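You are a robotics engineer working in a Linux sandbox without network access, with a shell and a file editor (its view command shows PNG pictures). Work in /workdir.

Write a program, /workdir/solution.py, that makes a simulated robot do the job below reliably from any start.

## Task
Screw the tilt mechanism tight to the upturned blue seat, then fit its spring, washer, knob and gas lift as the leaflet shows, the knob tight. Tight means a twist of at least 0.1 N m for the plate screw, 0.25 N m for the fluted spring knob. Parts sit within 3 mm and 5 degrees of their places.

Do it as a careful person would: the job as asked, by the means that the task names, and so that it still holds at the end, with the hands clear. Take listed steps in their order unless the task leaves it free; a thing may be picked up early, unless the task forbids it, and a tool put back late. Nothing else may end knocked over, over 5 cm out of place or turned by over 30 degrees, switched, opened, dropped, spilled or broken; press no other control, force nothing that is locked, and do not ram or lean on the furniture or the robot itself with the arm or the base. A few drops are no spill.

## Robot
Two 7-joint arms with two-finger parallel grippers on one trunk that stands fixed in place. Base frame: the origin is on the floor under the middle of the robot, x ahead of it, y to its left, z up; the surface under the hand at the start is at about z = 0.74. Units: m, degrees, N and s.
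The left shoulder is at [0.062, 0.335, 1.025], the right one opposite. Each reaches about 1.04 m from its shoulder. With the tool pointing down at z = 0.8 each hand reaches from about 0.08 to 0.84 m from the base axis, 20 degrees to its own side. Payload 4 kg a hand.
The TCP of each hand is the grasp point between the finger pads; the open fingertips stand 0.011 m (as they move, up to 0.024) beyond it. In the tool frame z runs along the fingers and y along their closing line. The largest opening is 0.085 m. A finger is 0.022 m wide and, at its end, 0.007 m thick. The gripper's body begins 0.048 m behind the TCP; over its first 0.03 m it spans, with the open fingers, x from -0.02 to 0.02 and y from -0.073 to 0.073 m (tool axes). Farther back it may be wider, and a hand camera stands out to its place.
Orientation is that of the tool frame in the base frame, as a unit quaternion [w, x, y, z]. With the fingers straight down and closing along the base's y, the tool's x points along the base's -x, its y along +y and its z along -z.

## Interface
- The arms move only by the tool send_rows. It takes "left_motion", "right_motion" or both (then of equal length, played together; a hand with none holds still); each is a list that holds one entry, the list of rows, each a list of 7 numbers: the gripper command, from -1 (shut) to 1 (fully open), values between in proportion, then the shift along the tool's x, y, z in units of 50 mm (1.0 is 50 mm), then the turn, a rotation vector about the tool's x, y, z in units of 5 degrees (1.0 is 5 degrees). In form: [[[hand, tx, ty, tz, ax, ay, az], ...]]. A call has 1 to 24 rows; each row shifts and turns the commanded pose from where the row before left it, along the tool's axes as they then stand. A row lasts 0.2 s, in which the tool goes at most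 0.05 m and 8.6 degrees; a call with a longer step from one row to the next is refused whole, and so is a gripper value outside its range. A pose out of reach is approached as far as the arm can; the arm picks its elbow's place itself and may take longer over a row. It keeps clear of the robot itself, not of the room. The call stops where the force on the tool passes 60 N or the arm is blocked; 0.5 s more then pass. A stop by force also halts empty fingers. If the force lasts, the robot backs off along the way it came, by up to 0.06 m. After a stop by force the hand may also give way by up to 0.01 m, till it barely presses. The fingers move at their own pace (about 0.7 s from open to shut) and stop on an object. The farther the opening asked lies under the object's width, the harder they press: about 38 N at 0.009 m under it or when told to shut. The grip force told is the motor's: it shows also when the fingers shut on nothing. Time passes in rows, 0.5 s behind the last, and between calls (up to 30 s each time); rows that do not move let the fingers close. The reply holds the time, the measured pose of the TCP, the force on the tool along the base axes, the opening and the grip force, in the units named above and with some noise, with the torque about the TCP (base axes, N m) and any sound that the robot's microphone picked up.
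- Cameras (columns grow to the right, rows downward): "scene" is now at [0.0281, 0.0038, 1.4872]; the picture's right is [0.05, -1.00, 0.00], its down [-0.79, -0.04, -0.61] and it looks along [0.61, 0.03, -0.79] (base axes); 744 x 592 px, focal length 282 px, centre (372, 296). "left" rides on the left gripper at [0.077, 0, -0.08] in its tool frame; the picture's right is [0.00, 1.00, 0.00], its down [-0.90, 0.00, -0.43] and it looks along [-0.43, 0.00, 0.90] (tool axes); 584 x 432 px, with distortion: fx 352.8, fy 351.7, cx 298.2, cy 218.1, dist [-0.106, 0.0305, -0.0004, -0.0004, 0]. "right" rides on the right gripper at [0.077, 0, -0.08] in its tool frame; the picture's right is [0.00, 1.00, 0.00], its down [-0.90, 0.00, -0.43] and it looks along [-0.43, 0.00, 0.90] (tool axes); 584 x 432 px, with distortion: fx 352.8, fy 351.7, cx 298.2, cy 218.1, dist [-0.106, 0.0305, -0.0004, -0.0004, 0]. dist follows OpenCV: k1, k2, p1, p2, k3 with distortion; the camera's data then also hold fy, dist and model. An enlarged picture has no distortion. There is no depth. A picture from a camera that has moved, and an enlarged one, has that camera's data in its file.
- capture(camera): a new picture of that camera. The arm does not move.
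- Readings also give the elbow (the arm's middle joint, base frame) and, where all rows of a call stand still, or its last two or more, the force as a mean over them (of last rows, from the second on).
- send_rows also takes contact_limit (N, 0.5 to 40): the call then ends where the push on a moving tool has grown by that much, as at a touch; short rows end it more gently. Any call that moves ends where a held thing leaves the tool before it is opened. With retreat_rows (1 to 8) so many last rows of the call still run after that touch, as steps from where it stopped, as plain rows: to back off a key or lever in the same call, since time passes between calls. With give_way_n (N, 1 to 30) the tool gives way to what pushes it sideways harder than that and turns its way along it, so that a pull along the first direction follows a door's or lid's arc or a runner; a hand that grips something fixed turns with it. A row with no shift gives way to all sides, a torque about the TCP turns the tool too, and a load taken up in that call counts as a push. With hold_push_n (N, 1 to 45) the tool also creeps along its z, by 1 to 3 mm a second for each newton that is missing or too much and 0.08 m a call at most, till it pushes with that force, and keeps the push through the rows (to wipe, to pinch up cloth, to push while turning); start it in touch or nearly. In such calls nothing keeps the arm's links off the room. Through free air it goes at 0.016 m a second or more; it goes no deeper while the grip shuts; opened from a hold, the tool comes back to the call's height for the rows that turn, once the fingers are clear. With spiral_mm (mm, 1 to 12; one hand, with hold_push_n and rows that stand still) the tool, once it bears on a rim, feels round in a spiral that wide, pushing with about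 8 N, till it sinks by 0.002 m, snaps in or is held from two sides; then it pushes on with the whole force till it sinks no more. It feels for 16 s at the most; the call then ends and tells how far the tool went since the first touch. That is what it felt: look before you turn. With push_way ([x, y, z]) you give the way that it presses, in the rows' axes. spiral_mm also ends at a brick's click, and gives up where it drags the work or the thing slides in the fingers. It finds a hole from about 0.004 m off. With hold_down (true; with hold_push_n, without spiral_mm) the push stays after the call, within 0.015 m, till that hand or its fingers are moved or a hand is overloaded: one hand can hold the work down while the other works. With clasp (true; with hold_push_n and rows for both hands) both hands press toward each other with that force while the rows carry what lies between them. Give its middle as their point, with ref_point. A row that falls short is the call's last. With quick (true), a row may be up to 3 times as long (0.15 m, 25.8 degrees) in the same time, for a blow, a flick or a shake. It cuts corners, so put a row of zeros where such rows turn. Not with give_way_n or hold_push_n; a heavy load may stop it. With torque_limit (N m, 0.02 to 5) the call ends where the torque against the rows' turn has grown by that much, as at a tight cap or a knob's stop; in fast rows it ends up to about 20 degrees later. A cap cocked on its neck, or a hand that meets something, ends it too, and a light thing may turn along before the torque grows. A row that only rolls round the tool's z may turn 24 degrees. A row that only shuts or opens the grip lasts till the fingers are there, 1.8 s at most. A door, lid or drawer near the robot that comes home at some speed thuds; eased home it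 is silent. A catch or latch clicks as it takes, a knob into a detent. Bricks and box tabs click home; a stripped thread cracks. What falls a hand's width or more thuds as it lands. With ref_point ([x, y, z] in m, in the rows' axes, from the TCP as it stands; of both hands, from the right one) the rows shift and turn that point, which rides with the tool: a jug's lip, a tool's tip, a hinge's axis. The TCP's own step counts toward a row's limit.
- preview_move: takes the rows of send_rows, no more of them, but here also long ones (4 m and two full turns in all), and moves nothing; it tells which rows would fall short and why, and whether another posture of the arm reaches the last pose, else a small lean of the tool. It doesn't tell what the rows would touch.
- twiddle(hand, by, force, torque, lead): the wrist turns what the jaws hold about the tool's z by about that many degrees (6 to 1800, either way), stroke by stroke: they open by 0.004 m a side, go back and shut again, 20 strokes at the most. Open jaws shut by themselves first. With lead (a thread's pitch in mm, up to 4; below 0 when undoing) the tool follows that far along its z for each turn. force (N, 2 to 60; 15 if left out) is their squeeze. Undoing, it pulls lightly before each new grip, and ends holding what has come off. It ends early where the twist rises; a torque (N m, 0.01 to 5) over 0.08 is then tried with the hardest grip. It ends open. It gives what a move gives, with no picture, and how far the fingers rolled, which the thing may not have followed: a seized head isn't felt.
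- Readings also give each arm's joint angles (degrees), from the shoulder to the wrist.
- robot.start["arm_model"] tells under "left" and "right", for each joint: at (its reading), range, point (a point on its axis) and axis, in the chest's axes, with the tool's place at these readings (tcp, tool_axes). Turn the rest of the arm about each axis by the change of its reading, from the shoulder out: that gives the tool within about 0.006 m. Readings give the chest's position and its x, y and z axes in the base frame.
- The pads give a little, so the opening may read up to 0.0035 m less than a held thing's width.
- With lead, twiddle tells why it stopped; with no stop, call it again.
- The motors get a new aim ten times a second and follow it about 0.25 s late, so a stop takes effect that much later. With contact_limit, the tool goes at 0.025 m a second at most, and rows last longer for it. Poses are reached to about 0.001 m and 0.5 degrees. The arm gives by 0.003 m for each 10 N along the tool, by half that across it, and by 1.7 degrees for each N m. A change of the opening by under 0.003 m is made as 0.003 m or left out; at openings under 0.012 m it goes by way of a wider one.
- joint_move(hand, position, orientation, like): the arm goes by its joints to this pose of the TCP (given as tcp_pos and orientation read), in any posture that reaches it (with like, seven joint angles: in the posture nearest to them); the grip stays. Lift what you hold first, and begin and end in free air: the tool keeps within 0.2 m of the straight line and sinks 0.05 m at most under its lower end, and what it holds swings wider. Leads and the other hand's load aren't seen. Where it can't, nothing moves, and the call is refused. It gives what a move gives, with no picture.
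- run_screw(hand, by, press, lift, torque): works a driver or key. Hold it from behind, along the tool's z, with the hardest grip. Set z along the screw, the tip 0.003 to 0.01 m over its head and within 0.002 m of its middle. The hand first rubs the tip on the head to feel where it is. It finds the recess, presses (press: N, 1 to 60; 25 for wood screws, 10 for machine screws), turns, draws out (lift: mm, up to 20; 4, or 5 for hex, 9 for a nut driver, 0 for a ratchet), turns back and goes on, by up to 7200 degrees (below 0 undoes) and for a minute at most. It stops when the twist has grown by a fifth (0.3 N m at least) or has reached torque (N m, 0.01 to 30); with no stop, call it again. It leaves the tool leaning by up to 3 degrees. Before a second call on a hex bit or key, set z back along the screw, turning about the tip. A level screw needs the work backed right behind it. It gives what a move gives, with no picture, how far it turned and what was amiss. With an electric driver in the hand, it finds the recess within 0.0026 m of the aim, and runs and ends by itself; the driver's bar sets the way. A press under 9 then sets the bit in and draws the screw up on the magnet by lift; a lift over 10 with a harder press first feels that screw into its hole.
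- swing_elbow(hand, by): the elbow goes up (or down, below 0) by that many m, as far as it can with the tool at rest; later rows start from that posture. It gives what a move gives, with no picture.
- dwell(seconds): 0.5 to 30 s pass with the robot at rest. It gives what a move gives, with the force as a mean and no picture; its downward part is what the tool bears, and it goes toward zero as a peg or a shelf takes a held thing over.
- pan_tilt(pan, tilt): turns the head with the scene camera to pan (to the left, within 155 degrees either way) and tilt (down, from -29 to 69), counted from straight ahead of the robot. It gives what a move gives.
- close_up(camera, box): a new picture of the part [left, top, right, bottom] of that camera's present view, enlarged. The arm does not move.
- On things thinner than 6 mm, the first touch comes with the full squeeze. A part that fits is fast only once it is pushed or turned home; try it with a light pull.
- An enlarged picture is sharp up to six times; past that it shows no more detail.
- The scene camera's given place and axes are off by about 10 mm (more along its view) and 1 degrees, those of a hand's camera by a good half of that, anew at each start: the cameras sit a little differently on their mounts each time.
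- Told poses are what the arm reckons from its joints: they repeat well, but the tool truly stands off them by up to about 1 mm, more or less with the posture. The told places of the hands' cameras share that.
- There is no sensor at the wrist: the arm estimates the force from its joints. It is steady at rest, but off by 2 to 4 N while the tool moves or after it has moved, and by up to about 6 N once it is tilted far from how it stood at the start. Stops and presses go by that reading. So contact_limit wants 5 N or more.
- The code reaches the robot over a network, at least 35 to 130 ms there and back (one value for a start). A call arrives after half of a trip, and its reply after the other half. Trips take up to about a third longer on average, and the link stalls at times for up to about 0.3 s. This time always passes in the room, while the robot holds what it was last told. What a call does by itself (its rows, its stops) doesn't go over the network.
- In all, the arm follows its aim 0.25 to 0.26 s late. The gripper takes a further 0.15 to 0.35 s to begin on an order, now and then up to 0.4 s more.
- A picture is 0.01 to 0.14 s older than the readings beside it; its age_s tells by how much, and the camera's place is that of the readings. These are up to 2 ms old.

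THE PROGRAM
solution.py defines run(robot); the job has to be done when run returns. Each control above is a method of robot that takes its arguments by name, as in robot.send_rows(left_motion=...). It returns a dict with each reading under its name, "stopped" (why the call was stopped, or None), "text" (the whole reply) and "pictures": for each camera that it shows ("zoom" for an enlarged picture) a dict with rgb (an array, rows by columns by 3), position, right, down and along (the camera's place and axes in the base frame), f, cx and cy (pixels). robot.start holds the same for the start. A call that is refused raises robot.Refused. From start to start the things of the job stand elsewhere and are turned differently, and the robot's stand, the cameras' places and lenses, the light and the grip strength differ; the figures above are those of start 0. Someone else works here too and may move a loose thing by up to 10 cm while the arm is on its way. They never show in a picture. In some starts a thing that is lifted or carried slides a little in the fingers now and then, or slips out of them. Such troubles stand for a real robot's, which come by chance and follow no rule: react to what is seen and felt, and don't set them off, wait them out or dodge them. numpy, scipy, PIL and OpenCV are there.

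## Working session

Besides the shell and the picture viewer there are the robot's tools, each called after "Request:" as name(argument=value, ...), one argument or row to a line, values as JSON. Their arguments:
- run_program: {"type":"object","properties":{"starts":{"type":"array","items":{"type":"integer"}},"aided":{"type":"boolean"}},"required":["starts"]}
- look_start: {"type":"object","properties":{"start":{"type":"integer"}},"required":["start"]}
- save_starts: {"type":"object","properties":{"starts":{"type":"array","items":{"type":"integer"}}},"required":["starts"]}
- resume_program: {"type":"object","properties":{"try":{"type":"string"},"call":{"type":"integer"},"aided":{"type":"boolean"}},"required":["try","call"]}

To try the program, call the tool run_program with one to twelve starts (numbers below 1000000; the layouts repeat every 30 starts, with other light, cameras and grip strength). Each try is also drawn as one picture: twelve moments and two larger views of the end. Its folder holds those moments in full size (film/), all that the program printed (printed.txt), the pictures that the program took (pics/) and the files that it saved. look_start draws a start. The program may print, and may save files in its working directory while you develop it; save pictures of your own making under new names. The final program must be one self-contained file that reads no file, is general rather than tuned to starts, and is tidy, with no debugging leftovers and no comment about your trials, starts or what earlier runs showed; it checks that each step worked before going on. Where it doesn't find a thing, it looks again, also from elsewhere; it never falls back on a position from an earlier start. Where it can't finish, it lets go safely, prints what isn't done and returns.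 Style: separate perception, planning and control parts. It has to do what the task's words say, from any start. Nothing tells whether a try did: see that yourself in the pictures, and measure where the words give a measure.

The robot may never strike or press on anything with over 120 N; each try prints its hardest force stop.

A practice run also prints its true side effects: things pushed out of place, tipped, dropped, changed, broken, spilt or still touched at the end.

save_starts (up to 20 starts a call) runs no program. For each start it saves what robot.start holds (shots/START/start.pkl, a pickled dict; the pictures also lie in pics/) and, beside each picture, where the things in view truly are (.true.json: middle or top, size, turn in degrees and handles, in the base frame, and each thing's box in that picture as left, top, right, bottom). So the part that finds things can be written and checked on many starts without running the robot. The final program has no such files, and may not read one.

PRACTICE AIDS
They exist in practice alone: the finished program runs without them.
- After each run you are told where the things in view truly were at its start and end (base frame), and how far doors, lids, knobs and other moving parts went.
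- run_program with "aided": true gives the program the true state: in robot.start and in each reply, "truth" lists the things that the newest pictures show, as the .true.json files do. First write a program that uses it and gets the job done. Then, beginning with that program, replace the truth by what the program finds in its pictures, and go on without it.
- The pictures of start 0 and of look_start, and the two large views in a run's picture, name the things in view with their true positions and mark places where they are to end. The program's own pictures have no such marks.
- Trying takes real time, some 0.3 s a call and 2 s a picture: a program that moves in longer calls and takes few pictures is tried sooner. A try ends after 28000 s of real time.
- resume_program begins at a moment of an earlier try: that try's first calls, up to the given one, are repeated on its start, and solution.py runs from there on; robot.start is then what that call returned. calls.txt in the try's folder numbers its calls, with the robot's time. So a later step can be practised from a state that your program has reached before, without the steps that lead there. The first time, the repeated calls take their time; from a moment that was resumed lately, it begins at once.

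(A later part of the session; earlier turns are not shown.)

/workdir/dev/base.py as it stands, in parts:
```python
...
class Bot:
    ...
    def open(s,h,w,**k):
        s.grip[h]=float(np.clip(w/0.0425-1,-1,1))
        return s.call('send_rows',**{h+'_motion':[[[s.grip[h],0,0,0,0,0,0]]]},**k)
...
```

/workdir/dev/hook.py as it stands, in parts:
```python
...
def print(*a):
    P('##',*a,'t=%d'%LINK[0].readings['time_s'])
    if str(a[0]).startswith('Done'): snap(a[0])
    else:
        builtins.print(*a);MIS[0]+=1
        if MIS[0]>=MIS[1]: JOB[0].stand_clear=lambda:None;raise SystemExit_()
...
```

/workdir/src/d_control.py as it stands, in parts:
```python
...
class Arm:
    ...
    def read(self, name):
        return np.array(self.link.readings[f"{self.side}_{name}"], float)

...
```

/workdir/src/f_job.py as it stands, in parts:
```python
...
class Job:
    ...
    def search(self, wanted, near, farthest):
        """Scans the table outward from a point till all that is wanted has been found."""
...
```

```bash
cd /workdir; cat src/b3_models.py
```

```text
# ---- The kinds of things. Each has its frame's origin at its foot and z pointing up. ----

class Kind:
    """What is known of a kind of thing: its shape, its edges and its colours.

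    details(eye) gives edges beyond those of the solids, all of which count unless edged says
    which; marks lists (points, feature, weight) for a rough search by colour. A round thing may
    lean at any of the tilts, and lies on a flat at one of the rests; mask names a feature that
    gives its silhouette.
    """

    def __init__(self, name, shape, spacing, marks=(), details=None, edged=None, width=0.0,
                 tilts=(0,), rests=(0,), mask=None):
        self.name, self.shape, self.spacing, self.width = name, shape, spacing * MM, width * MM
        self.tilts, self.rests, self.mask = tilts, rests, mask
        self.marks = [(np.array(points) * MM, feature, weight) for points, feature, weight in marks]
        self.details, self.edged = details, shape if edged is None else edged
        self.skin = skin(shape, 2 * self.spacing)
        low, high = self.skin.min(0), self.skin.max(0)
        self.length, self.middle = high[2], level([0, 0], (low[2] + high[2]) / 2)
        self.radius = norm(self.skin - self.middle).max()

    def outline(self, eye):
        """The edges that are seen from an eye placed in the thing's own frame."""
        parts = [solid_edges(solid, eye, self.spacing) for solid in self.edged]
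        parts += [self.details(eye)] if self.details else []
        outline = np.vstack(parts)
        return outline[~hidden(self.shape, outline[:, :3], eye)]


def circle(radius, z, count=8):
    return [radius * heading(a) + z * UP for a in np.arange(count) * 360 / count]


def lattice(xs, ys, zs):
    return list(itertools.product(xs, ys, zs))


def face_rings(*rings, count=16):
    """Details that are circles about the axis, given as (radius, height) in mm."""
    return lambda eye: np.vstack([ring(z * MM * UP, radius * MM, count) for radius, z in rings])


PLATE_THICKNESS, KNOB_PITCH = 0.003, 0.00125
HOLES = np.array([[50, 87.5, 0], [72, -87.5, 0], [-50, 87.5, 0], [-72, -87.5, 0]]) * MM
PLATE_HALF = np.array([[61.5, 101.7], [63.5, 72.5], [39.5, 42.2], [39.5, -32.5],
                       [84.6, -72.2], [84.6, -101.7]]) * MM
RACK_HOLES = np.array(lattice([-75], (-66, -22, 22, 66), [9])) * MM
SOCKET_TOP, STUD_TOP = np.array([0, 35, 56]) * MM, np.array([0, -52.5, 98]) * MM


def hole_edges(eye, centre=np.zeros(3), count=10):
    """What is seen of a hole in the plate: all of its top and the far half of its foot."""
    return np.vstack([ring(centre + 2.7 * MM * UP, 0.004, 2 * count),
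                      ring(centre + 0.3 * MM * UP, 0.004, count, 0, bearing(eye - centre) + 100, 160)])


def all_hole_edges(eye, count=10):
    return np.vstack([hole_edges(eye, hole, count) for hole in HOLES])


def stud_edges(eye):
    return np.vstack([flanks(STUD_TOP, 0.004, 0.048, STUD_TOP[2] - 0.002, eye, 10),
                      ring(STUD_TOP, 0.003, 8, 0, bearing(eye - STUD_TOP) + 100, 160)])


def plate_edges(eye, count=10, spacing=0.006):
    parts = [all_hole_edges(eye, count)]
    corners = np.vstack([PLATE_HALF, PLATE_HALF[::-1] * [-1, 1]])
    for a, b in zip(corners, np.roll(corners, -1, 0)):
        facing = np.dot([a[1] - b[1], b[0] - a[0]], eye[:2] - a) > 0
        z = 0 if facing else PLATE_THICKNESS
        parts.append(line(level(a, z), level(b, z), int(norm(b - a) / spacing) + 1))
    return np.vstack(parts)


def mechanism_edges(eye):
    return np.vstack([plate_edges(eye, 4), stud_edges(eye),
                      ring(SOCKET_TOP, 0.0195, 12), ring(SOCKET_TOP, 0.0165, 12)])


def corner_edges(eye, hole, empty=True):
    """The plate's edges near a hole, and the hole itself if it is empty."""
    plate = plate_edges(eye, 0, 0.006 if empty else 0.002)
    return np.vstack([hole_edges(eye, hole, 10 * empty), plate[norm(plate[:, :3] - hole) < 0.026]])


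def socket_edges(eye):
    return np.vstack([ring(SOCKET_TOP, 0.0195, 24), ring(SOCKET_TOP, 0.0165, 24),
                      flanks(SOCKET_TOP, 0.0195, 0.034, 0.054, eye, 6)])


def head_edges(eye):
    """The bright top of an upright screw, seen steeply."""
    return ring(0.0228 * UP, 0.0054, 32, -1)


def bore_edges(centre=np.zeros(3), count=16):
    return ring(centre - 0.65 * MM * UP, 0.0034, count, 1)


def insert_edges(eye):
    return np.vstack([part for hole in HOLES for part in (ring(hole, 0.0068, 16), bore_edges(hole))])


def bit_edges(eye):
    return flanks(np.zeros(3), 0.9 * MM, 0.3 * MM, 6.5 * MM, eye, 8, 2.9 * MM)


def rack_edges(eye):
    return np.vstack([ring(hole, 3.15 * MM, 6, 1) for hole in RACK_HOLES])


NOTHING = joined()

SEAT = Kind(
    "seat", block(-174, 174, -192, 192, -55, -0.3, 100), 20,
    [(lattice((-120, 0, 120), (-140, -50, 50, 140), [0]), "grey", 1.0),
     (lattice([-172], (-100, -50, 0, 50), [-25]), "blue", 0.3),
     (lattice((-200, 200), (-90, 0, 90), [-30]) + lattice((-90, 0, 90), (-215, 215), [-30]),
      "grey", -0.6)],
    insert_edges, NOTHING)
MECHANISM = Kind(
    "tilt mechanism",
    joined(block(-63, 63, 70, 101.5, 0, 2.7), block(-39, 39, -72, 72, 0, 2.7),
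           block(-84, 84, -101.5, -70, 0, 2.7), block(-26, 26, -71, 67, 0, 28, 5),
           drum(19.3, 20, 55.8, 0, 35), drum(11.4, 20, 36, 0, -52.5),
           drum(3.8, 20, 97.8, 0, -52.5), block(26, 125, 32, 42, 10, 34),
           block(118, 166, 21, 53, 18, 38)), 6,
    [(lattice((-50, 0, 50), [88], [3]) + lattice((-70, -30, 30, 70), [-85], [3])
      + lattice((-25, 25), (-40, 0, 40), [15]) + [[142, 37, 32]], "black", 1.0),
     (lattice((-65, 65), (-15, 15), [0]) + lattice((-40, 40), (-113, 113), [0])
      + [[-100, -85, 0], [100, -85, 0], [-80, 88, 0], [80, 88, 0]], "black", -1.0)],
    mechanism_edges, NOTHING, width=58)
DECOYS = joined(MECHANISM.shape[[4, 5, 6]], *(drum(4, 0, 3, *hole[:2] / MM) for hole in HOLES))
PARTS_BOARD = Kind(
    "parts board",
    joined(block(-100, 100, -100, 100, -9, -0.5), block(-89.5, -60.5, -88, 88, -5, 8.7, 2),
           drum(10.5, -5, 8, -10, 60), drum(9, -5, 9, -10, -60), drum(3, -5, 18, -10, -60)), 10,
    [(lattice((-88, -45, 25, 88), (-88, -30, 30, 88), [0]), "brown", 1.0),
     (lattice((-115, 115), (-60, 0, 60), [-9]) + lattice((-60, 0, 60), (-115, 115), [-9]),
      "brown", -1.0)],
    rack_edges, block(-100, 100, -100, 100, -9, -0.5))
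DRIVER = Kind(
    "electric driver",
    joined(drum(0.5, 0, 8), drum(3, 7, 23), drum(3.2, 22, 95), drum(14, 97, 120),
           block(-17, 17, -21, 21, 112, 221, 5), block(-27, 17, -4, 4, 97, 107)), 5,
    [(lattice((-20, 20), (-12, 12), (130, 165, 205)), "blue", 1.0),
     (lattice([-26], [0], (99, 105)), "red", 0.7), (lattice([0], (-32, 32), (95, 110)), "red", -0.3),
     (lattice([-35], (-40, -10, 20), (15, 50)), "brown", 0.6),
     (lattice([-35], [70], (15, 40)), "brown", -0.3)],
    bit_edges, width=43)
GAS_LIFT = Kind(
    "gas lift", joined(drum(13.2, 0, 110), drum(24.5, 107.5, 245)), 6,
    [(circle(12, 115, 4) + circle(12, 175, 4) + circle(12, 235, 4), "black", 1.0),
     (circle(55, 130) + circle(55, 210) + circle(20, 290, 4) + circle(20, 45, 4), "black", -1.0)],
    width=50)
SCREW = Kind(
    "screw", joined(drum(2.1, 0, 3), drum(2.85, 1, 21), drum(5.45, 20, 22.9), drum(3.6, 21, 24)), 1.3,
    [(circle(3, 12, 4), "metal", 1.0), (circle(19, 12), "metal", -0.6)],
    width=11, tilts=(0, 17, 35, 52, 67, 82, 97, 112, 180), rests=(81.3, 180), mask="metal")
SPRING = Kind(
    "spring", joined(drum(14.6, 0, 41.5), drum(17, 2.3, 39.2)), 4,
    [(circle(12, 21), "metal", 0.8), (circle(9, 21), "white", -0.5),
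     (circle(36, 21), "metal", -0.8), (circle(36, 21), "white", 0.3)],
    face_rings((12, 0), (12, 41.5)), width=35, tilts=(0, 18, 36, 54, 72, 90), rests=(0, 90))
WASHER = Kind(
    "washer", drum(20.1, 0, 6.5), 3.5,
    [(circle(13, 6), "white", 1.0), (circle(27, 6), "white", -1.0)],
    face_rings((4.3, 0), (4.3, 6.5), count=12), width=40, tilts=(0, 14, 28, 45, 65))
KNOB = Kind(
    "knob", joined(drum(18.5, 0, 20), drum(25.8, 14.5, 44.3)), 4,
    [(circle(14, 28) + [[0, 0, 28]], "black", 1.0), (circle(42, 28), "black", -1.0)],
    face_rings((11.2, 44.4)), width=54, tilts=(0, 18, 54, 72, 90, 108, 162, 180), rests=(0, 180))

# How many there are of each small part, and how deep the tall things stand in their holders.
LOOSE_PARTS = {SCREW: 4, SPRING: 1, WASHER: 1, KNOB: 1}
HOLDERS = {DRIVER: 0.064, GAS_LIFT: 0.040}
# What stands round the things that are looked for, each in that thing's frame.
SURROUNDINGS = {
    SEAT: joined(block(210, 420, -220, 220, -55, 215), block(240, 500, -600, 600, -55, 70)),
    MECHANISM: block(-95, 235, -115, 115, -9, -0.5),
    GAS_LIFT: drum(26, 0, 40),
    DRIVER: joined(block(-37, 37, -140, 54, -6, 64), drum(18, 64, 192, 0, -86))}


class Thing:
    """One thing of a kind, where it was last seen."""

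    def __init__(self, kind, pose):
        self.kind, self.pose = kind, pose
        self.sure = self.fitted = False
        self.failed, self.moves = [], 0

    @property
    def shape(self):
        return moved(self.kind.shape, self.pose)

    @property
    def middle(self):
        return self.pose(self.kind.middle)
```

```bash
cd /workdir; sed -n 89,156p runs/039_start6/out.txt | cut -c1-150; cat dev/fits.py; ls runs/039_start6 | grep -v "^v"
```

```text
713 ## Done: finding the small parts. t=737
713 plan right screw [467.0 -215.9 747.8] final cost 1.7 -28 27 w [11.0]
721  near pick v143-143 [0.7 -0.0 0.8] q 0.63
726  took screw op [10.8] off [-0.3 -0.2 0.3] F [-0.8  1.4  0.4]
731   joint_move right [ -6  26 -64  82  37  62 148]
737  near find_hole v144-145 [0.4 -0.2 -0.0] q 0.62
738  held screw v146-146 foot [0.1 0.0 0.5] turn 0.1 q 0.59 err [0.1 0.1 -0.1] tilt 0/3
746   lower to [785.7] foot [575.3 15.7 787.7] F [-2.5 -1.9  2.6]
746   insert True taps 1  -7.8 foot-mouth [-0.1 0.0 -10.5]
756  near find_hole v147-148 [0.3 -0.2 0.0] q 0.85
756  near screw_height v147-148 [0.1 -0.6 -0.0] q 0.78
756 screw 3 [-12.0] askew [0.6]
756 plan right screw [651.1 -287.9 753.1] final cost 3.4 -54 27 w [11.0]
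761   joint_move right [ -2  19  -5  96 -59  64 103]
765  near pick v149-149 [0.5 0.2 -1.2] q 0.65
770  took screw op [10.4] off [0.5 0.3 0.1] F [-1.6 -2.1  1.7]
780  near find_hole v150-151 [-0.3 -0.4 -0.0] q 0.57
781  held screw v152-152 foot [0.4 0.1 -0.0] turn 0.7 q 0.62 err [-0.2 0.1 0.1] tilt 1/0
786   lower to [790.0] foot [697.1 190.5 790.3] F [-1.1 -1.2 -0.6]
786   insert True taps 1  -8.2 foot-mouth [0.4 0.1 -8.2]
800  near find_hole v153-154 [1.9 -0.3 0.0] q 0.79
800  near screw_height v153-154 [-2.2 0.2 -5.2] q 0.71
800 screw 0 [-17.2] askew [0.3]
800 plan right screw [466.4 -151.6 744.0] rest cost 3.3 0 0 w [24.5]
805   joint_move right [-16  25 -64  76  23  92 151]
808  near pick v155-155 [0.6 0.0 0.3] q 0.49
815  took screw op [24.4] off [-0.4 0.8 0.1] F [-1.7 -0.6  1.4]
820   joint_move right [   1   14   12   78   -3   88 -120]
830   set down, lowerings 1
839 round screw v156-158 [637.5 -395.4 743.6] from [-0.4 -0.2 1.9] q 0.47 err [-0.5 0.6 -0.4] tilt 81/81
839 plan right screw [637.5 -395.4 743.6] final cost 2.8 -46 35 w [11.0]
844  near pick v159-159 [1.3 1.8 -0.7] q 0.48
851  took screw op [10.4] off [0.1 0.2 0.0] F [-1.9  2.3 -2.2]
860  near find_hole v160-161 [-0.6 -1.1 -0.0] q 0.53
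861  held screw v162-162 foot [-0.3 0.2 0.3] turn 0.6 q 0.60 err [-0.1 0.6 -0.1] tilt 1/1
869   lower to [790.6] foot [718.0 15.4 790.1] F [ 0.5 -1.   0.8]
869   insert True taps 1  -6.8 foot-mouth [-0.5 0.6 -9.0]
880  near find_hole v163-164 [2.3 -0.0 0.0] q 0.83
880  near screw_height v163-164 [-1.9 -0.4 -0.0] q 0.77
880 screw 1 [-12.0] askew [0.6]
880 plan right screw [689.7 -307.0 743.7] rest cost 3.5 15 0 w [24.5]
885   joint_move right [  43   20   60   81  -23   75 -156]
889  near pick v165-165 [0.8 0.4 0.2] q 0.54
894  took screw op [24.4] off [0.1 0.3 0.8] F [ 0.  -0.6  1.5]
908   set down, lowerings 1
918 round screw v166-168 [592.3 -364.2 744.2] from [-0.3 -0.3 1.3] q 0.44 err [-0.7 0.8 0.2] tilt 81/81
918 plan right screw [592.3 -364.2 744.2] final cost 3.0 -46 35 w [11.0]
925  near pick v169-169 [-0.1 -0.0 -0.8] q 0.61
931  took screw op [10.8] off [0.3 -0.2 -0.1] F [ 0.8 -1.   0.5]
941  near find_hole v170-171 [0.8 -0.1 0.0] q 0.62
942  held screw v172-172 foot [0.4 -0.4 0.2] turn 1.2 q 0.52 err [-0.2 -0.0 0.5] tilt 1/1
948   lower to [789.8] foot [597.9 190.7 789.7] F [-0.3 -1.3  1.1]
948   insert True taps 1  -8.6 foot-mouth [0.1 0.0 -8.6]
960  near find_hole v173-174 [-0.1 -0.4 -0.0] q 0.88
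960  near screw_height v173-174 [0.0 -0.4 -0.1] q 0.73
960 screw 2 [-12.1] askew [0.4]
971 level electric driver v175-176 [754.9 -178.1 746.0] -1.4 q 0.65 err [-1.1 -0.1 -42.5] tilt 0/0
977  near take_standing v177-177 [0.9 0.4 0.4] q 0.70
984  took electric driver op [43.5] off [-0.1 -0.2 0.1] F [-0.9  0.3  0.6]
993  near find_hole v178-179 [1.4 1.1 0.0] q 0.56
993  near screw_height v178-179 [0.8 0.3 -6.4] q 0.64
993 screw 0 [-18.4] askew [0.8]
994  held electric driver v180-180 foot [0.2 0.7 0.2] turn 0.2 q 0.54 err [-1.5 -1.9 -42.0] tilt 0/1
1007   drive False seat [([0.648, 0.105, 0.767], -90.0)]
1015  near find_hole v181-182 [0.6 -1.2 0.0] q 0.81
1015  near screw_height v181-182 [-1.1 0.0 -4.8] q 0.73
1015 screw 0 [-16.8] askew [1.1]
1016  held electric driver v183-183 foot [0.4 -0.1 0.3] turn 0.2 q 0.58 err [-1.5 -1.7 -41.5] tilt 0/0
# usage: fits.py RUN v1 v2 ... : shows the views with last fitted outlines
exec(open('/workdir/dev/env.py').read())
run=sys.argv[1];ids=[];cols=3;w=584;raw=False
for a in sys.argv[2:]:
    if a.startswith('c'): cols=int(a[1:])
    elif a.startswith('w'): w=int(a[1:])
    elif a=='raw': raw=True
    elif '-' in a: ids+=list(range(int(a.split('-')[0]),int(a.split('-')[1])+1))
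    else: ids.append(int(a))
d=(glob.glob(f'/workdir/runs/{run}')+glob.glob(f'/workdir/runs/{run}*'))[0]
F=pickle.load(open(d+'/fits.pkl','rb')) if os.path.exists(d+'/fits.pkl') else []
ims=[]
for i in ids:
    v=load(run,'v%03d.pkl'%i)[0];im=draw(v)
    if not raw:
        for f in [f for f in F if f[0]==i][-1:]: draw(v,f[1],im=im,r=2 if w<500 else 1)
    ims.append(label(im,'%d %s'%(i,v.d['tag'])))
show(ims,min(cols,len(ims)),w)
calls.txt
film
film.png
fits.pkl
out.txt
pics
printed.txt
sight.txt
snap420.pkl
snap64.pkl
snap713.pkl
solution.py
trace.txt
```

```bash
cd /workdir; python3 dev/fits.py 039_start6 147 153 154 178 181 182 c3 w520; grep -n "^99[0-9] \|^100[0-8] " runs/039_start6/trace.txt | cut -c1-200
```

```text
626:990 1105.8 send_rows r 3  [627.8 169.0 969.6] F [-1.4, -1.0, -2.4] T [-0.23, 0.04, -0.01] op [43.3] 
627:992 1107.2 send_rows r 4  [674.3 122.6 970.9] F [-0.5, -1.8, -2.3] T [-0.22, -0.01, 0.07] op [43.3] 
628:996 1109.2 send_rows r 3  [673.4 123.1 1007.6] F [0.3, -1.3, -4.0] T [0.05, 0.06, 0.06] op [43.3] 
629:997 1110.5 send_rows r 4  [696.0 189.1 1007.0] F [-1.1, -1.5, -3.7] T [0.0, -0.17, 0.03] op [43.3] 
630:998 1111.8 send_rows r 4  [696.0 189.8 948.4] F [-0.4, -0.2, -3.2] T [-0.24, -0.01, -0.02] op [43.3] 
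631:999 1113.6 send_rows r 2  [695.9 189.3 939.7] F [0.5, 0.1, -2.8] T [-0.31, 0.13, 0.05] op [43.3] 
632:1000 1114.5 send_rows r 2  [697.1 189.1 939.4] F [0.4, 0.2, -2.8] T [-0.31, 0.13, -0.02] op [43.3] 
633:1001 1115.4 send_rows r 2  [696.5 189.5 938.5] F [-0.1, -0.9, -3.4] T [-0.07, 0.08, -0.01] op [43.3] 
634:1002 1117.2 send_rows r 6 {'contact_limit': 5} [695.9 189.4 934.4] F [0.3, -1.6, 1.2] T [-0.16, 0.06, 0.07] op [42.8] 
635:1003 1119.7 send_rows r 10 {'hold_push_n': 15} [697.6 189.4 934.5] F [0.0, -3.2, 12.5] T [-0.28, -0.1, 0.05] op [42.8] 
636:1004 1122.2 send_rows r 10 {'hold_push_n': 15} [697.5 189.3 934.5] F [-0.1, -3.2, 11.7] T [-0.28, -0.15, 0.04] op [42.8] 
637:1005 1124.8 send_rows r 10 {'hold_push_n': 15} [697.5 189.6 934.5] F [0.0, -3.7, 12.1] T [-0.28, -0.08, 0.07] op [42.8] 
638:1006 1126.0 send_rows r 3  [697.1 189.0 934.4] F [0.8, -1.2, 6.7] T [-0.34, 0.07, -0.06] op [42.8] 
639:1007 1127.3 send_rows r 4  [696.3 189.2 945.9] F [-0.4, -2.0, -3.1] T [-0.13, 0.12, 0.12] op [42.8] 
```

View /workdir/pics/s.png

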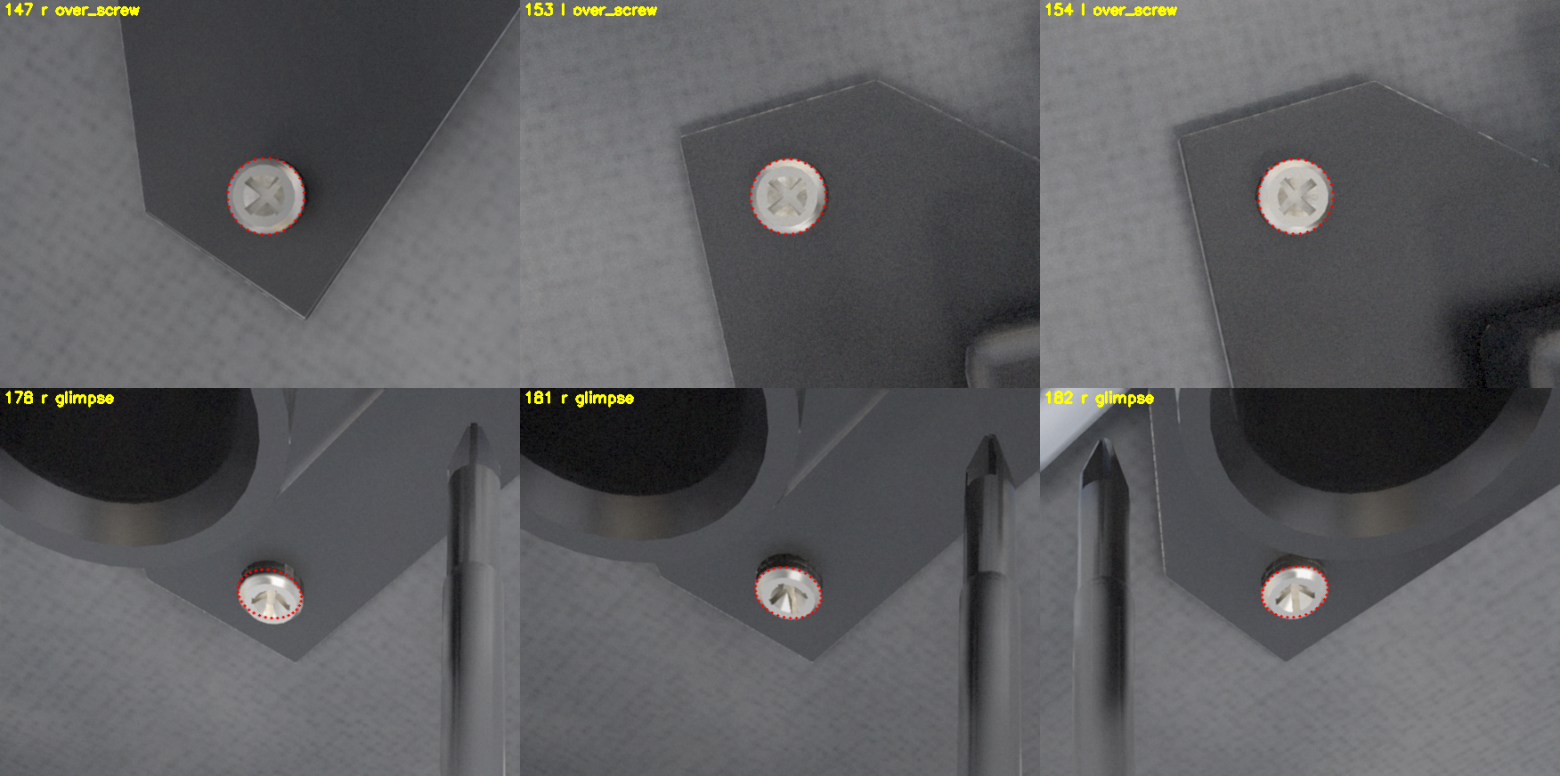

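```bash
cd /workdir; python3 - <<'E'
import glob,re
for d in sorted(glob.glob('runs/0[23]*')):
    try: L=open(d+'/out.txt').read().split('\n')
    except: continue
    out=[];ins=None
    for l in L:
        m=re.search(r'insert True.*foot-mouth \[(.*) (.*) (.*)\]',l)
        if m and float(m[3])>-16: ins=m[3]
        m=re.search(r'^\d+ screw (\d) \[?([-\d.]+|None)',l)
        if m and ins: out.append('%s:%s>%s'%(m[1],ins,m[2]));ins=None
    if out: print(d[5:],*out)
E
for r in 14 15; do grep -n "screw [0-3]\|drive \|held elec" runs/039_start$r/out.txt | cut -c1-130 | tail -22; done
```

```text
031_start22 3:-13.0>-10.5 0:-13.4>-8.6 1:-9.0>-9.9 2:-8.8>-8.5
033_start0 3:-7.4>-13.4 0:-7.0>-10.4 1:-8.8>-11.0 2:-7.8>-12.6
033_start13 3:-5.7>None 3:-5.9>None
033_start20 3:-8.8>-12.4 0:-7.8>-12.1 1:-8.3>-12.0 2:-7.3>-12.3
033_start22 3:-8.6>-11.9 0:-8.0>-13.1 1:-7.5>-11.1 2:-7.7>-11.8
033_start25 3:-8.8>-10.9 0:-7.5>-11.2 1:-5.7>None 1:-9.3>-11.6 2:-7.3>-11.1
033_start3 3:-8.0>-12.5 0:-7.5>-13.6
033_start9 3:-8.1>-11.8 0:-7.5>-12.7 1:-7.7>-11.2
034_start0 3:-7.0>-11.9 0:-7.9>None
034_start1 3:-8.5>None
034_start10 3:-8.6>-11.9 0:-7.8>-11.9 1:-8.9>-12.0 2:-7.6>-11.9
034_start13 3:-7.7>-11.9 0:-8.4>-12.1 1:-7.2>-12.0 2:-5.9>-11.9
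034_start16 3:-8.3>-12.0 0:-8.9>-11.9 1:-8.8>-12.0 2:-7.9>-12.1
034_start20 3:-7.9>-12.0 0:-7.9>-11.9 1:-6.0>-11.9 2:-7.7>-12.0
034_start22 3:-8.6>-11.9 0:-8.8>-12.3 1:-7.6>-12.0 2:-7.9>-12.0
034_start25 3:-7.8>-11.9 0:-7.6>None 0:-9.5>-12.6 1:-8.0>-12.1 2:-7.2>-12.0
034_start28 3:-6.6>-11.9 0:-8.8>-11.9 1:-8.3>None 1:-8.9>-11.9
034_start3 3:-7.7>-12.2 0:-7.8>-12.0 1:-8.2>-11.9
034_start5 3:-8.3>-11.9 0:-8.1>-12.2 1:-8.2>-12.2 2:-7.9>-11.9
034_start9 3:-8.6>-11.9 0:-8.1>-11.7 1:-8.1>-11.9 2:-8.2>-12.1
039_start10 3:-11.2>-11.9 0:-13.1>-12.0 1:-6.6>-11.9 2:-11.2>-12.0
039_start11 3:-12.7>-11.9 0:-7.9>-12.0 1:-8.0>-12.0
039_start12 3:-13.5>-12.0 0:-8.1>-11.8 1:-7.5>-12.0 2:-7.4>-12.1
039_start14 3:-7.8>-11.9 0:-8.2>-11.9 1:-8.0>-11.8 2:-8.1>-12.1
039_start15 3:-13.0>-12.1 0:-8.6>-11.9 1:-7.8>-11.8 2:-7.8>-12.2
039_start16 3:-8.7>-12.1 0:-8.0>-11.9 1:-7.5>-12.0 2:-8.7>-11.9
039_start18 3:-10.4>-11.9 0:-7.9>-11.9 1:-8.0>-12.1 2:-11.4>-12.0
039_start2 3:-14.0>-12.0 0:-9.0>-12.1 1:-7.7>-12.1 2:-7.3>-12.0
039_start21 3:-13.2>-12.0 0:-8.2>-11.9 1:-7.7>-12.0 2:-8.0>-12.3
039_start28 3:-6.1>-13.5 0:-12.2>-12.6
039_start3 3:-13.8>-12.1 0:-7.9>-11.9 1:-7.6>-12.0 2:-7.7>-12.1
039_start6 3:-10.5>-12.0 0:-8.2>-17.2 1:-9.0>-12.0 2:-8.6>-12.1
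229:740 screw 1 [-11.8] askew [0.5]
245:818 screw 2 [-12.1] askew [0.4]
251:850 screw 0 [-12.3] askew [0.9]
252:851  held electric driver v110-110 foot [0.6 1.7 0.5] turn 0.6 q 0.64 err [-0.9 -0.2 -41.7] tilt 1/1
254:862   drive True seat [([0.683, 0.069, 0.767], -90.0)]
257:870 screw 0 [-16.4] askew [1.3]
260:878 screw 3 [-12.4] askew [0.8]
261:879  held electric driver v115-115 foot [-0.5 -0.3 0.4] turn 0.3 q 0.65 err [-2.7 -0.1 -41.0] tilt 0/1
263:888   drive True seat [([0.683, 0.069, 0.767], -90.0)]
266:894 screw 3 [-16.9] askew [0.8]
269:901 screw 1 [-11.7] askew [0.5]
270:902  held electric driver v120-120 foot [-2.3 -0.8 0.3] turn 1.1 q 0.65 err [-3.4 0.0 -41.8] tilt 1/2
271:916   drive False seat [([0.683, 0.069, 0.767], -90.0)]
274:924 screw 1 [-12.0] askew [0.6]
275:925  held electric driver v123-123 foot [0.2 -0.6 0.2] turn 0.3 q 0.66 err [-3.4 0.1 -41.8] tilt 1/2
277:934   drive True seat [([0.683, 0.069, 0.767], -90.0)]
280:942 screw 1 [-16.2] askew [0.8]
283:949 screw 2 [-11.7] askew [0.6]
284:950  held electric driver v128-128 foot [-0.3 -0.1 0.0] turn 0.2 q 0.67 err [-4.4 -0.7 -42.5] tilt 1/3
286:958   drive True seat [([0.683, 0.069, 0.767], -90.0)]
289:966 screw 2 [-17.1] askew [0.3]
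290:971  held electric driver v131-131 foot [-1.8 0.2 0.2] turn 0.8 q 0.63 err [-4.1 -0.5 -42.6] tilt 2/3
117:769 screw 1 [-11.8] askew [1.0]
128:814 screw 2 [-12.2] askew [0.5]
134:848 screw 0 [-12.0] askew [0.9]
135:849  held electric driver v157-157 foot [-1.3 -1.5 0.2] turn 0.8 q 0.40 err [-1.1 -2.0 -42.0] tilt 1/2
136:863   drive False seat [([0.648, 0.175, 0.767], -90.0)]
139:871 screw 0 [-12.1] askew [1.2]
140:872  held electric driver v160-160 foot [4.1 3.9 1.4] turn 2.4 q 0.58 err [-3.0 -2.2 -41.1] tilt 1/1
142:884   drive True seat [([0.648, 0.175, 0.767], -90.0)]
145:890 screw 0 [-17.2] askew [1.4]
148:898 screw 3 [-11.6] askew [1.8]
149:899  held electric driver v165-165 foot [-3.0 -0.0 -0.1] turn 1.3 q 0.66 err [-5.1 -0.4 -41.0] tilt 0/1
151:909   drive True seat [([0.648, 0.175, 0.767], -90.0)]
154:915 screw 3 [-16.9] askew [1.9]
157:923 screw 1 [-12.5] askew [1.2]
158:924  held electric driver v170-170 foot [-2.7 -0.6 0.5] turn 1.3 q 0.68 err [-5.2 -1.4 -41.0] tilt 1/3
160:933   drive True seat [([0.648, 0.175, 0.767], -90.0)]
163:939 screw 1 [-17.3] askew [1.1]
166:946 screw 2 [-12.0] askew [0.9]
167:947  held electric driver v175-175 foot [-1.5 -0.9 0.3] turn 0.8 q 0.67 err [-5.9 -2.9 -40.1] tilt 1/3
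169:958   drive True seat [([0.648, 0.175, 0.767], -90.0)]
172:966 screw 2 [-17.0] askew [1.6]
173:970  held electric driver v178-178 foot [-1.9 0.2 0.3] turn 0.9 q 0.70 err [-7.2 0.3 -40.9] tilt 2/5
```

```bash
cd /workdir; grep -n "" runs/039_start2/out.txt | sed -n '/Done: tightening/,$p' | cut -c1-170 | head -30; awk '$1>=1035 && $1<=1079' runs/039_start2/trace.txt | cut -c1-190
```

```text
185:990 ## Done: tightening the knob. t=1280
186:995   joint_move left [-47  29 -65  88  45  44 150]
187:1000 level gas lift v153-154 [761.2 331.6 749.0] 0.0 q 0.77 err [0.2 -0.4 0.5] tilt 0/0
188:1004   joint_move left [ 18  18  32  92 -57  57 -98]
189:1008  near take_standing v155-155 [-1.0 1.2 -1.2] q 0.77
190:1013  took gas lift op [49.6] off [0.0 -0.0 -0.5] F [ 0.6  0.9 -1. ]
191:1021  near find_socket v156-157 [0.0 -4.2 0.3] q 0.64
192:1022  held gas lift v158-158 foot [0.4 -7.3 -1.2] turn 3.2 q 0.64 err [0.1 -0.5 -1.3] tilt 3/0
193:1032   insert False taps 1  -1.5 foot-mouth [1.1 0.6 11.5]
194:1046  flat v159-160 [-0.3 3.4 0.0] -0.20 q 0.85
195:1056  near find_socket v161-162 [0.4 -3.8 0.1] q 0.66
196:1057  held gas lift v163-163 foot [-0.1 0.5 0.0] turn 0.2 q 0.36 err [-0.6 -0.4 8.0] tilt 3/122
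197:1065   lower to [818.1] foot [647.4 65.1 818.3] F [2.3 1.9 0.6]
198:1065   insert True taps 1  -7.6 foot-mouth [0.5 1.9 -32.7]
199:1074   joint_move left [-26  43 -95  78  52  90 146]
200:1079  near proud v164-165 [-1.1 4.4 -12.4] q 0.23
201:1079 inspect gas lift [inf] err [-58.0 -114.8 123.5] tilt 0/82
202:1079 ## Mishap: the gas lift has not gone home. t=1416
203:1089  flat v166-167 [-0.0 6.4 0.0] 0.03 q 0.52
204:1093   joint_move left [-26  51 -99  88  79  70 134]
205:1098 level gas lift v168-169 [571.8 10.4 823.0] -0.0 q 0.26 err [-133.2 -167.6 123.5] tilt 0/82
206:1104 level gas lift v170-171 [548.6 5.4 823.0] 0.0 q 0.22 err [-156.4 -172.6 123.5] tilt 0/82
207:1110 level gas lift v172-173 [566.8 10.5 823.0] -0.0 q 0.24 err [-138.2 -167.5 123.5] tilt 0/82
208:1116 level gas lift v174-175 [576.2 -36.3 823.0] -0.0 q 0.28 err [-128.8 -214.3 123.5] tilt 0/82
209:1116 ## Mishap: the gas lift was not found. t=1456
210:1122 level gas lift v176-177 [578.8 49.0 823.0] 0.0 q 0.26 err [-126.2 -129.0 123.5] tilt 0/82
211:1128 level gas lift v178-179 [548.3 5.5 823.0] 0.0 q 0.22 err [-156.7 -172.5 123.5] tilt 0/82
212:1134 level gas lift v180-181 [539.2 105.1 823.0] 0.0 q 0.30 err [-165.8 -72.9 123.5] tilt 0/82
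213:1140 level gas lift v182-183 [575.9 -35.7 823.0] 0.0 q 0.27 err [-129.1 -213.7 123.5] tilt 0/82
214:1140 ## Mishap: the gas lift was not found. t=1470
1035 1351.8 send_rows l 24  [399.9 470.1 1140.8] F [-1.5, 0.3, -6.0] T [0.19, -0.2, -0.03] op [48.7] 
1036 1352.5 send_rows l 1  [401.0 470.2 1140.1] F [0.6, 0.9, -7.8] T [-0.05, -0.05, 0.04] op [48.7] 
1037 1353.5 send_rows l 2  [400.1 470.0 1140.3] F [1.4, 0.2, -6.2] T [0.08, 0.18, 0.07] op [48.7] 
1039 1358.3 send_rows r 17  [568.9 91.6 877.9] F [1.8, 0.1, 1.7] T [-0.21, 0.37, -0.12] op [85.3] 
1040 1359.3 send_rows r 2  [567.7 93.4 856.6] F [1.1, 0.6, 2.2] T [-0.16, 0.22, -0.11] op [85.3] 
1043 1361.1 send_rows r 2  [567.9 93.6 876.0] F [2.1, 1.3, 3.7] T [-0.36, 0.38, -0.06] op [85.3] 
1044 1363.1 send_rows r 7  [541.5 -76.8 875.8] F [1.1, 1.1, 2.8] T [-0.23, 0.26, -0.1] op [85.3] 
1045 1364.0 send_rows r 2  [542.2 -75.8 856.6] F [1.1, 0.8, 2.8] T [-0.2, 0.23, -0.04] op [85.3] 
1048 1367.7 send_rows r 14  [401.8 -471.4 1137.9] F [0.8, 1.0, 1.5] T [-0.11, 0.15, -0.17] op [85.3] 
1049 1368.7 send_rows r 2  [399.8 -470.1 1139.8] F [-0.2, 1.1, 0.8] T [-0.25, -0.05, -0.28] op [85.3] 
1052 1374.3 send_rows l 24  [694.5 132.5 1003.4] F [-0.2, 0.6, -5.9] T [0.29, -0.33, 0.08] op [48.7] 
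1053 1375.1 send_rows l 1  [694.7 133.3 1003.3] F [-0.8, 1.2, -5.5] T [0.33, -0.19, 0.25] op [48.7] 
1055 1376.7 send_rows l 5  [602.5 133.5 1002.8] F [1.6, 0.9, -4.4] T [0.45, 0.0, 0.03] op [48.7] 
1060 1378.1 send_rows l 2  [602.5 133.8 1022.2] F [-0.6, 0.3, -5.2] T [0.56, -0.19, 0.19] op [48.7] 
1061 1379.5 send_rows l 4  [647.1 68.7 1023.0] F [-0.1, 1.0, -0.1] T [0.06, 0.1, 0.0] op [48.7] 
1062 1380.4 send_rows l 2  [647.2 69.3 999.8] F [1.4, 0.6, -3.0] T [0.24, -0.06, 0.03] op [48.7] 
1063 1381.4 send_rows l 2  [647.5 68.9 992.0] F [1.0, 2.0, -1.7] T [0.09, 0.0, 0.07] op [48.7] 
1064 1384.5 send_rows l 13 {'contact_limit': 5.0} [647.2 69.1 982.1] F [1.0, 1.4, -0.6] T [0.32, -0.03, 0.05] op [48.7] 
1065 1388.3 send_rows l 16 {'contact_limit': 5.0} [647.2 70.7 957.0] F [2.3, 1.9, 0.6] T [0.39, -0.16, 0.1] op [48.7] 
1066 1390.9 send_rows l 10 {'hold_push_n': 25} [648.3 72.2 911.1] F [-2.4, 5.3, 14.8] T [0.69, 0.21, -0.13] op [48.7] 
1067 1393.0 send_rows l 1  [649.1 73.0 911.4] F [2.0, 1.4, 2.0] T [0.29, -0.18, 0.16] op [79.6] 
1068 1394.8 send_rows l 6  [647.2 139.7 921.0] F [0.6, -0.8, 2.0] T [0.41, -0.03, -0.16] op [79.2] 
1069 1395.8 send_rows l 2  [649.5 143.2 931.7] F [1.1, 0.7, 1.9] T [0.2, 0.01, 0.04] op [79.2] 
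1070 1396.9 send_rows l 1  [649.5 143.2 931.8] F [1.4, 0.5, 1.3] T [0.26, 0.02, -0.18] op [85.3] 
1072 1400.2 send_rows l 12  [461.5 -1.7 1110.7] F [1.0, 0.3, 2.0] T [0.39, -0.07, -0.04] op [85.3] 
1073 1401.2 send_rows l 2  [460.3 -1.9 1109.7] F [1.3, 1.0, 0.9] T [0.08, -0.19, -0.09] op [85.3] 
1074 1413.6 joint_move l 0  [529.3 161.0 1109.9] F [-0.4, 0.4, 1.6] T [0.12, -0.11, 0.05] op [85.3] 
1076 1414.8 send_rows l 3  [553.4 160.5 1152.9] F [0.4, -0.4, 0.1] T [0.1, -0.04, 0.17] op [85.3] 
1078 1416.4 send_rows l 5  [511.6 69.8 1152.8] F [0.0, 1.4, 1.0] T [0.04, -0.09, 0.08] op [85.3] 
```

```bash
cd /workdir; python3 dev/fits.py 039_start2 156 157 158 161 162 163 c3 w520; awk '$1>=1013 && $1<=1034' runs/039_start2/trace.txt | cut -c1-190
```

```text
1013 1326.4 send_rows l 1  [756.6 336.2 886.0] F [0.6, 0.9, -1.0] T [-0.22, -0.27, 0.03] op [49.6] 
1014 1328.6 send_rows l 8  [757.3 336.2 965.8] F [0.1, 1.3, -6.6] T [-0.06, 0.08, 0.05] op [49.6] 
1017 1332.3 send_rows l 11  [693.5 134.0 1001.2] F [-1.0, 1.0, -6.5] T [0.19, -0.29, 0.16] op [49.6] 
1018 1333.2 send_rows l 2  [694.7 134.5 1002.9] F [0.2, 1.2, -4.7] T [0.32, -0.17, 0.05] op [49.6] 
1020 1334.8 send_rows l 5  [602.1 134.4 1001.6] F [0.2, 0.1, -6.4] T [0.09, -0.22, 0.12] op [49.6] 
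1025 1336.3 send_rows l 2  [602.5 134.1 1021.6] F [0.4, 0.1, -5.9] T [0.19, -0.09, -0.02] op [49.6] 
1026 1337.7 send_rows l 4  [646.9 69.3 1022.0] F [0.4, 2.1, -4.3] T [0.11, 0.04, 0.2] op [49.6] 
1027 1338.6 send_rows l 2  [646.9 69.9 1002.4] F [1.3, 1.5, -5.1] T [0.03, -0.04, 0.0] op [49.6] 
1028 1339.6 send_rows l 2  [646.5 69.5 991.9] F [0.4, 0.4, -4.9] T [0.38, -0.29, 0.2] op [49.6] 
1029 1340.5 send_rows l 2  [646.4 69.5 991.9] F [0.6, 0.2, -4.8] T [0.42, -0.27, 0.19] op [49.6] 
1030 1341.5 send_rows l 2  [647.4 69.9 993.6] F [2.0, -0.7, -4.8] T [0.46, 0.11, 0.11] op [49.6] 
1031 1344.2 send_rows l 15 {'contact_limit': 5.0} [647.7 70.3 988.5] F [0.9, 0.2, -2.6] T [0.42, -0.1, 0.09] op [49.6] stopped in row 11 (left hand): the force
1032 1345.4 send_rows l 3  [647.9 69.4 1001.5] F [1.6, -0.1, -6.0] T [0.31, -0.02, 0.07] op [49.6] 
1034 1346.4 send_rows l 2  [647.2 70.0 1021.9] F [0.3, 0.7, -5.6] T [0.22, -0.15, 0.09] op [49.6] 
```

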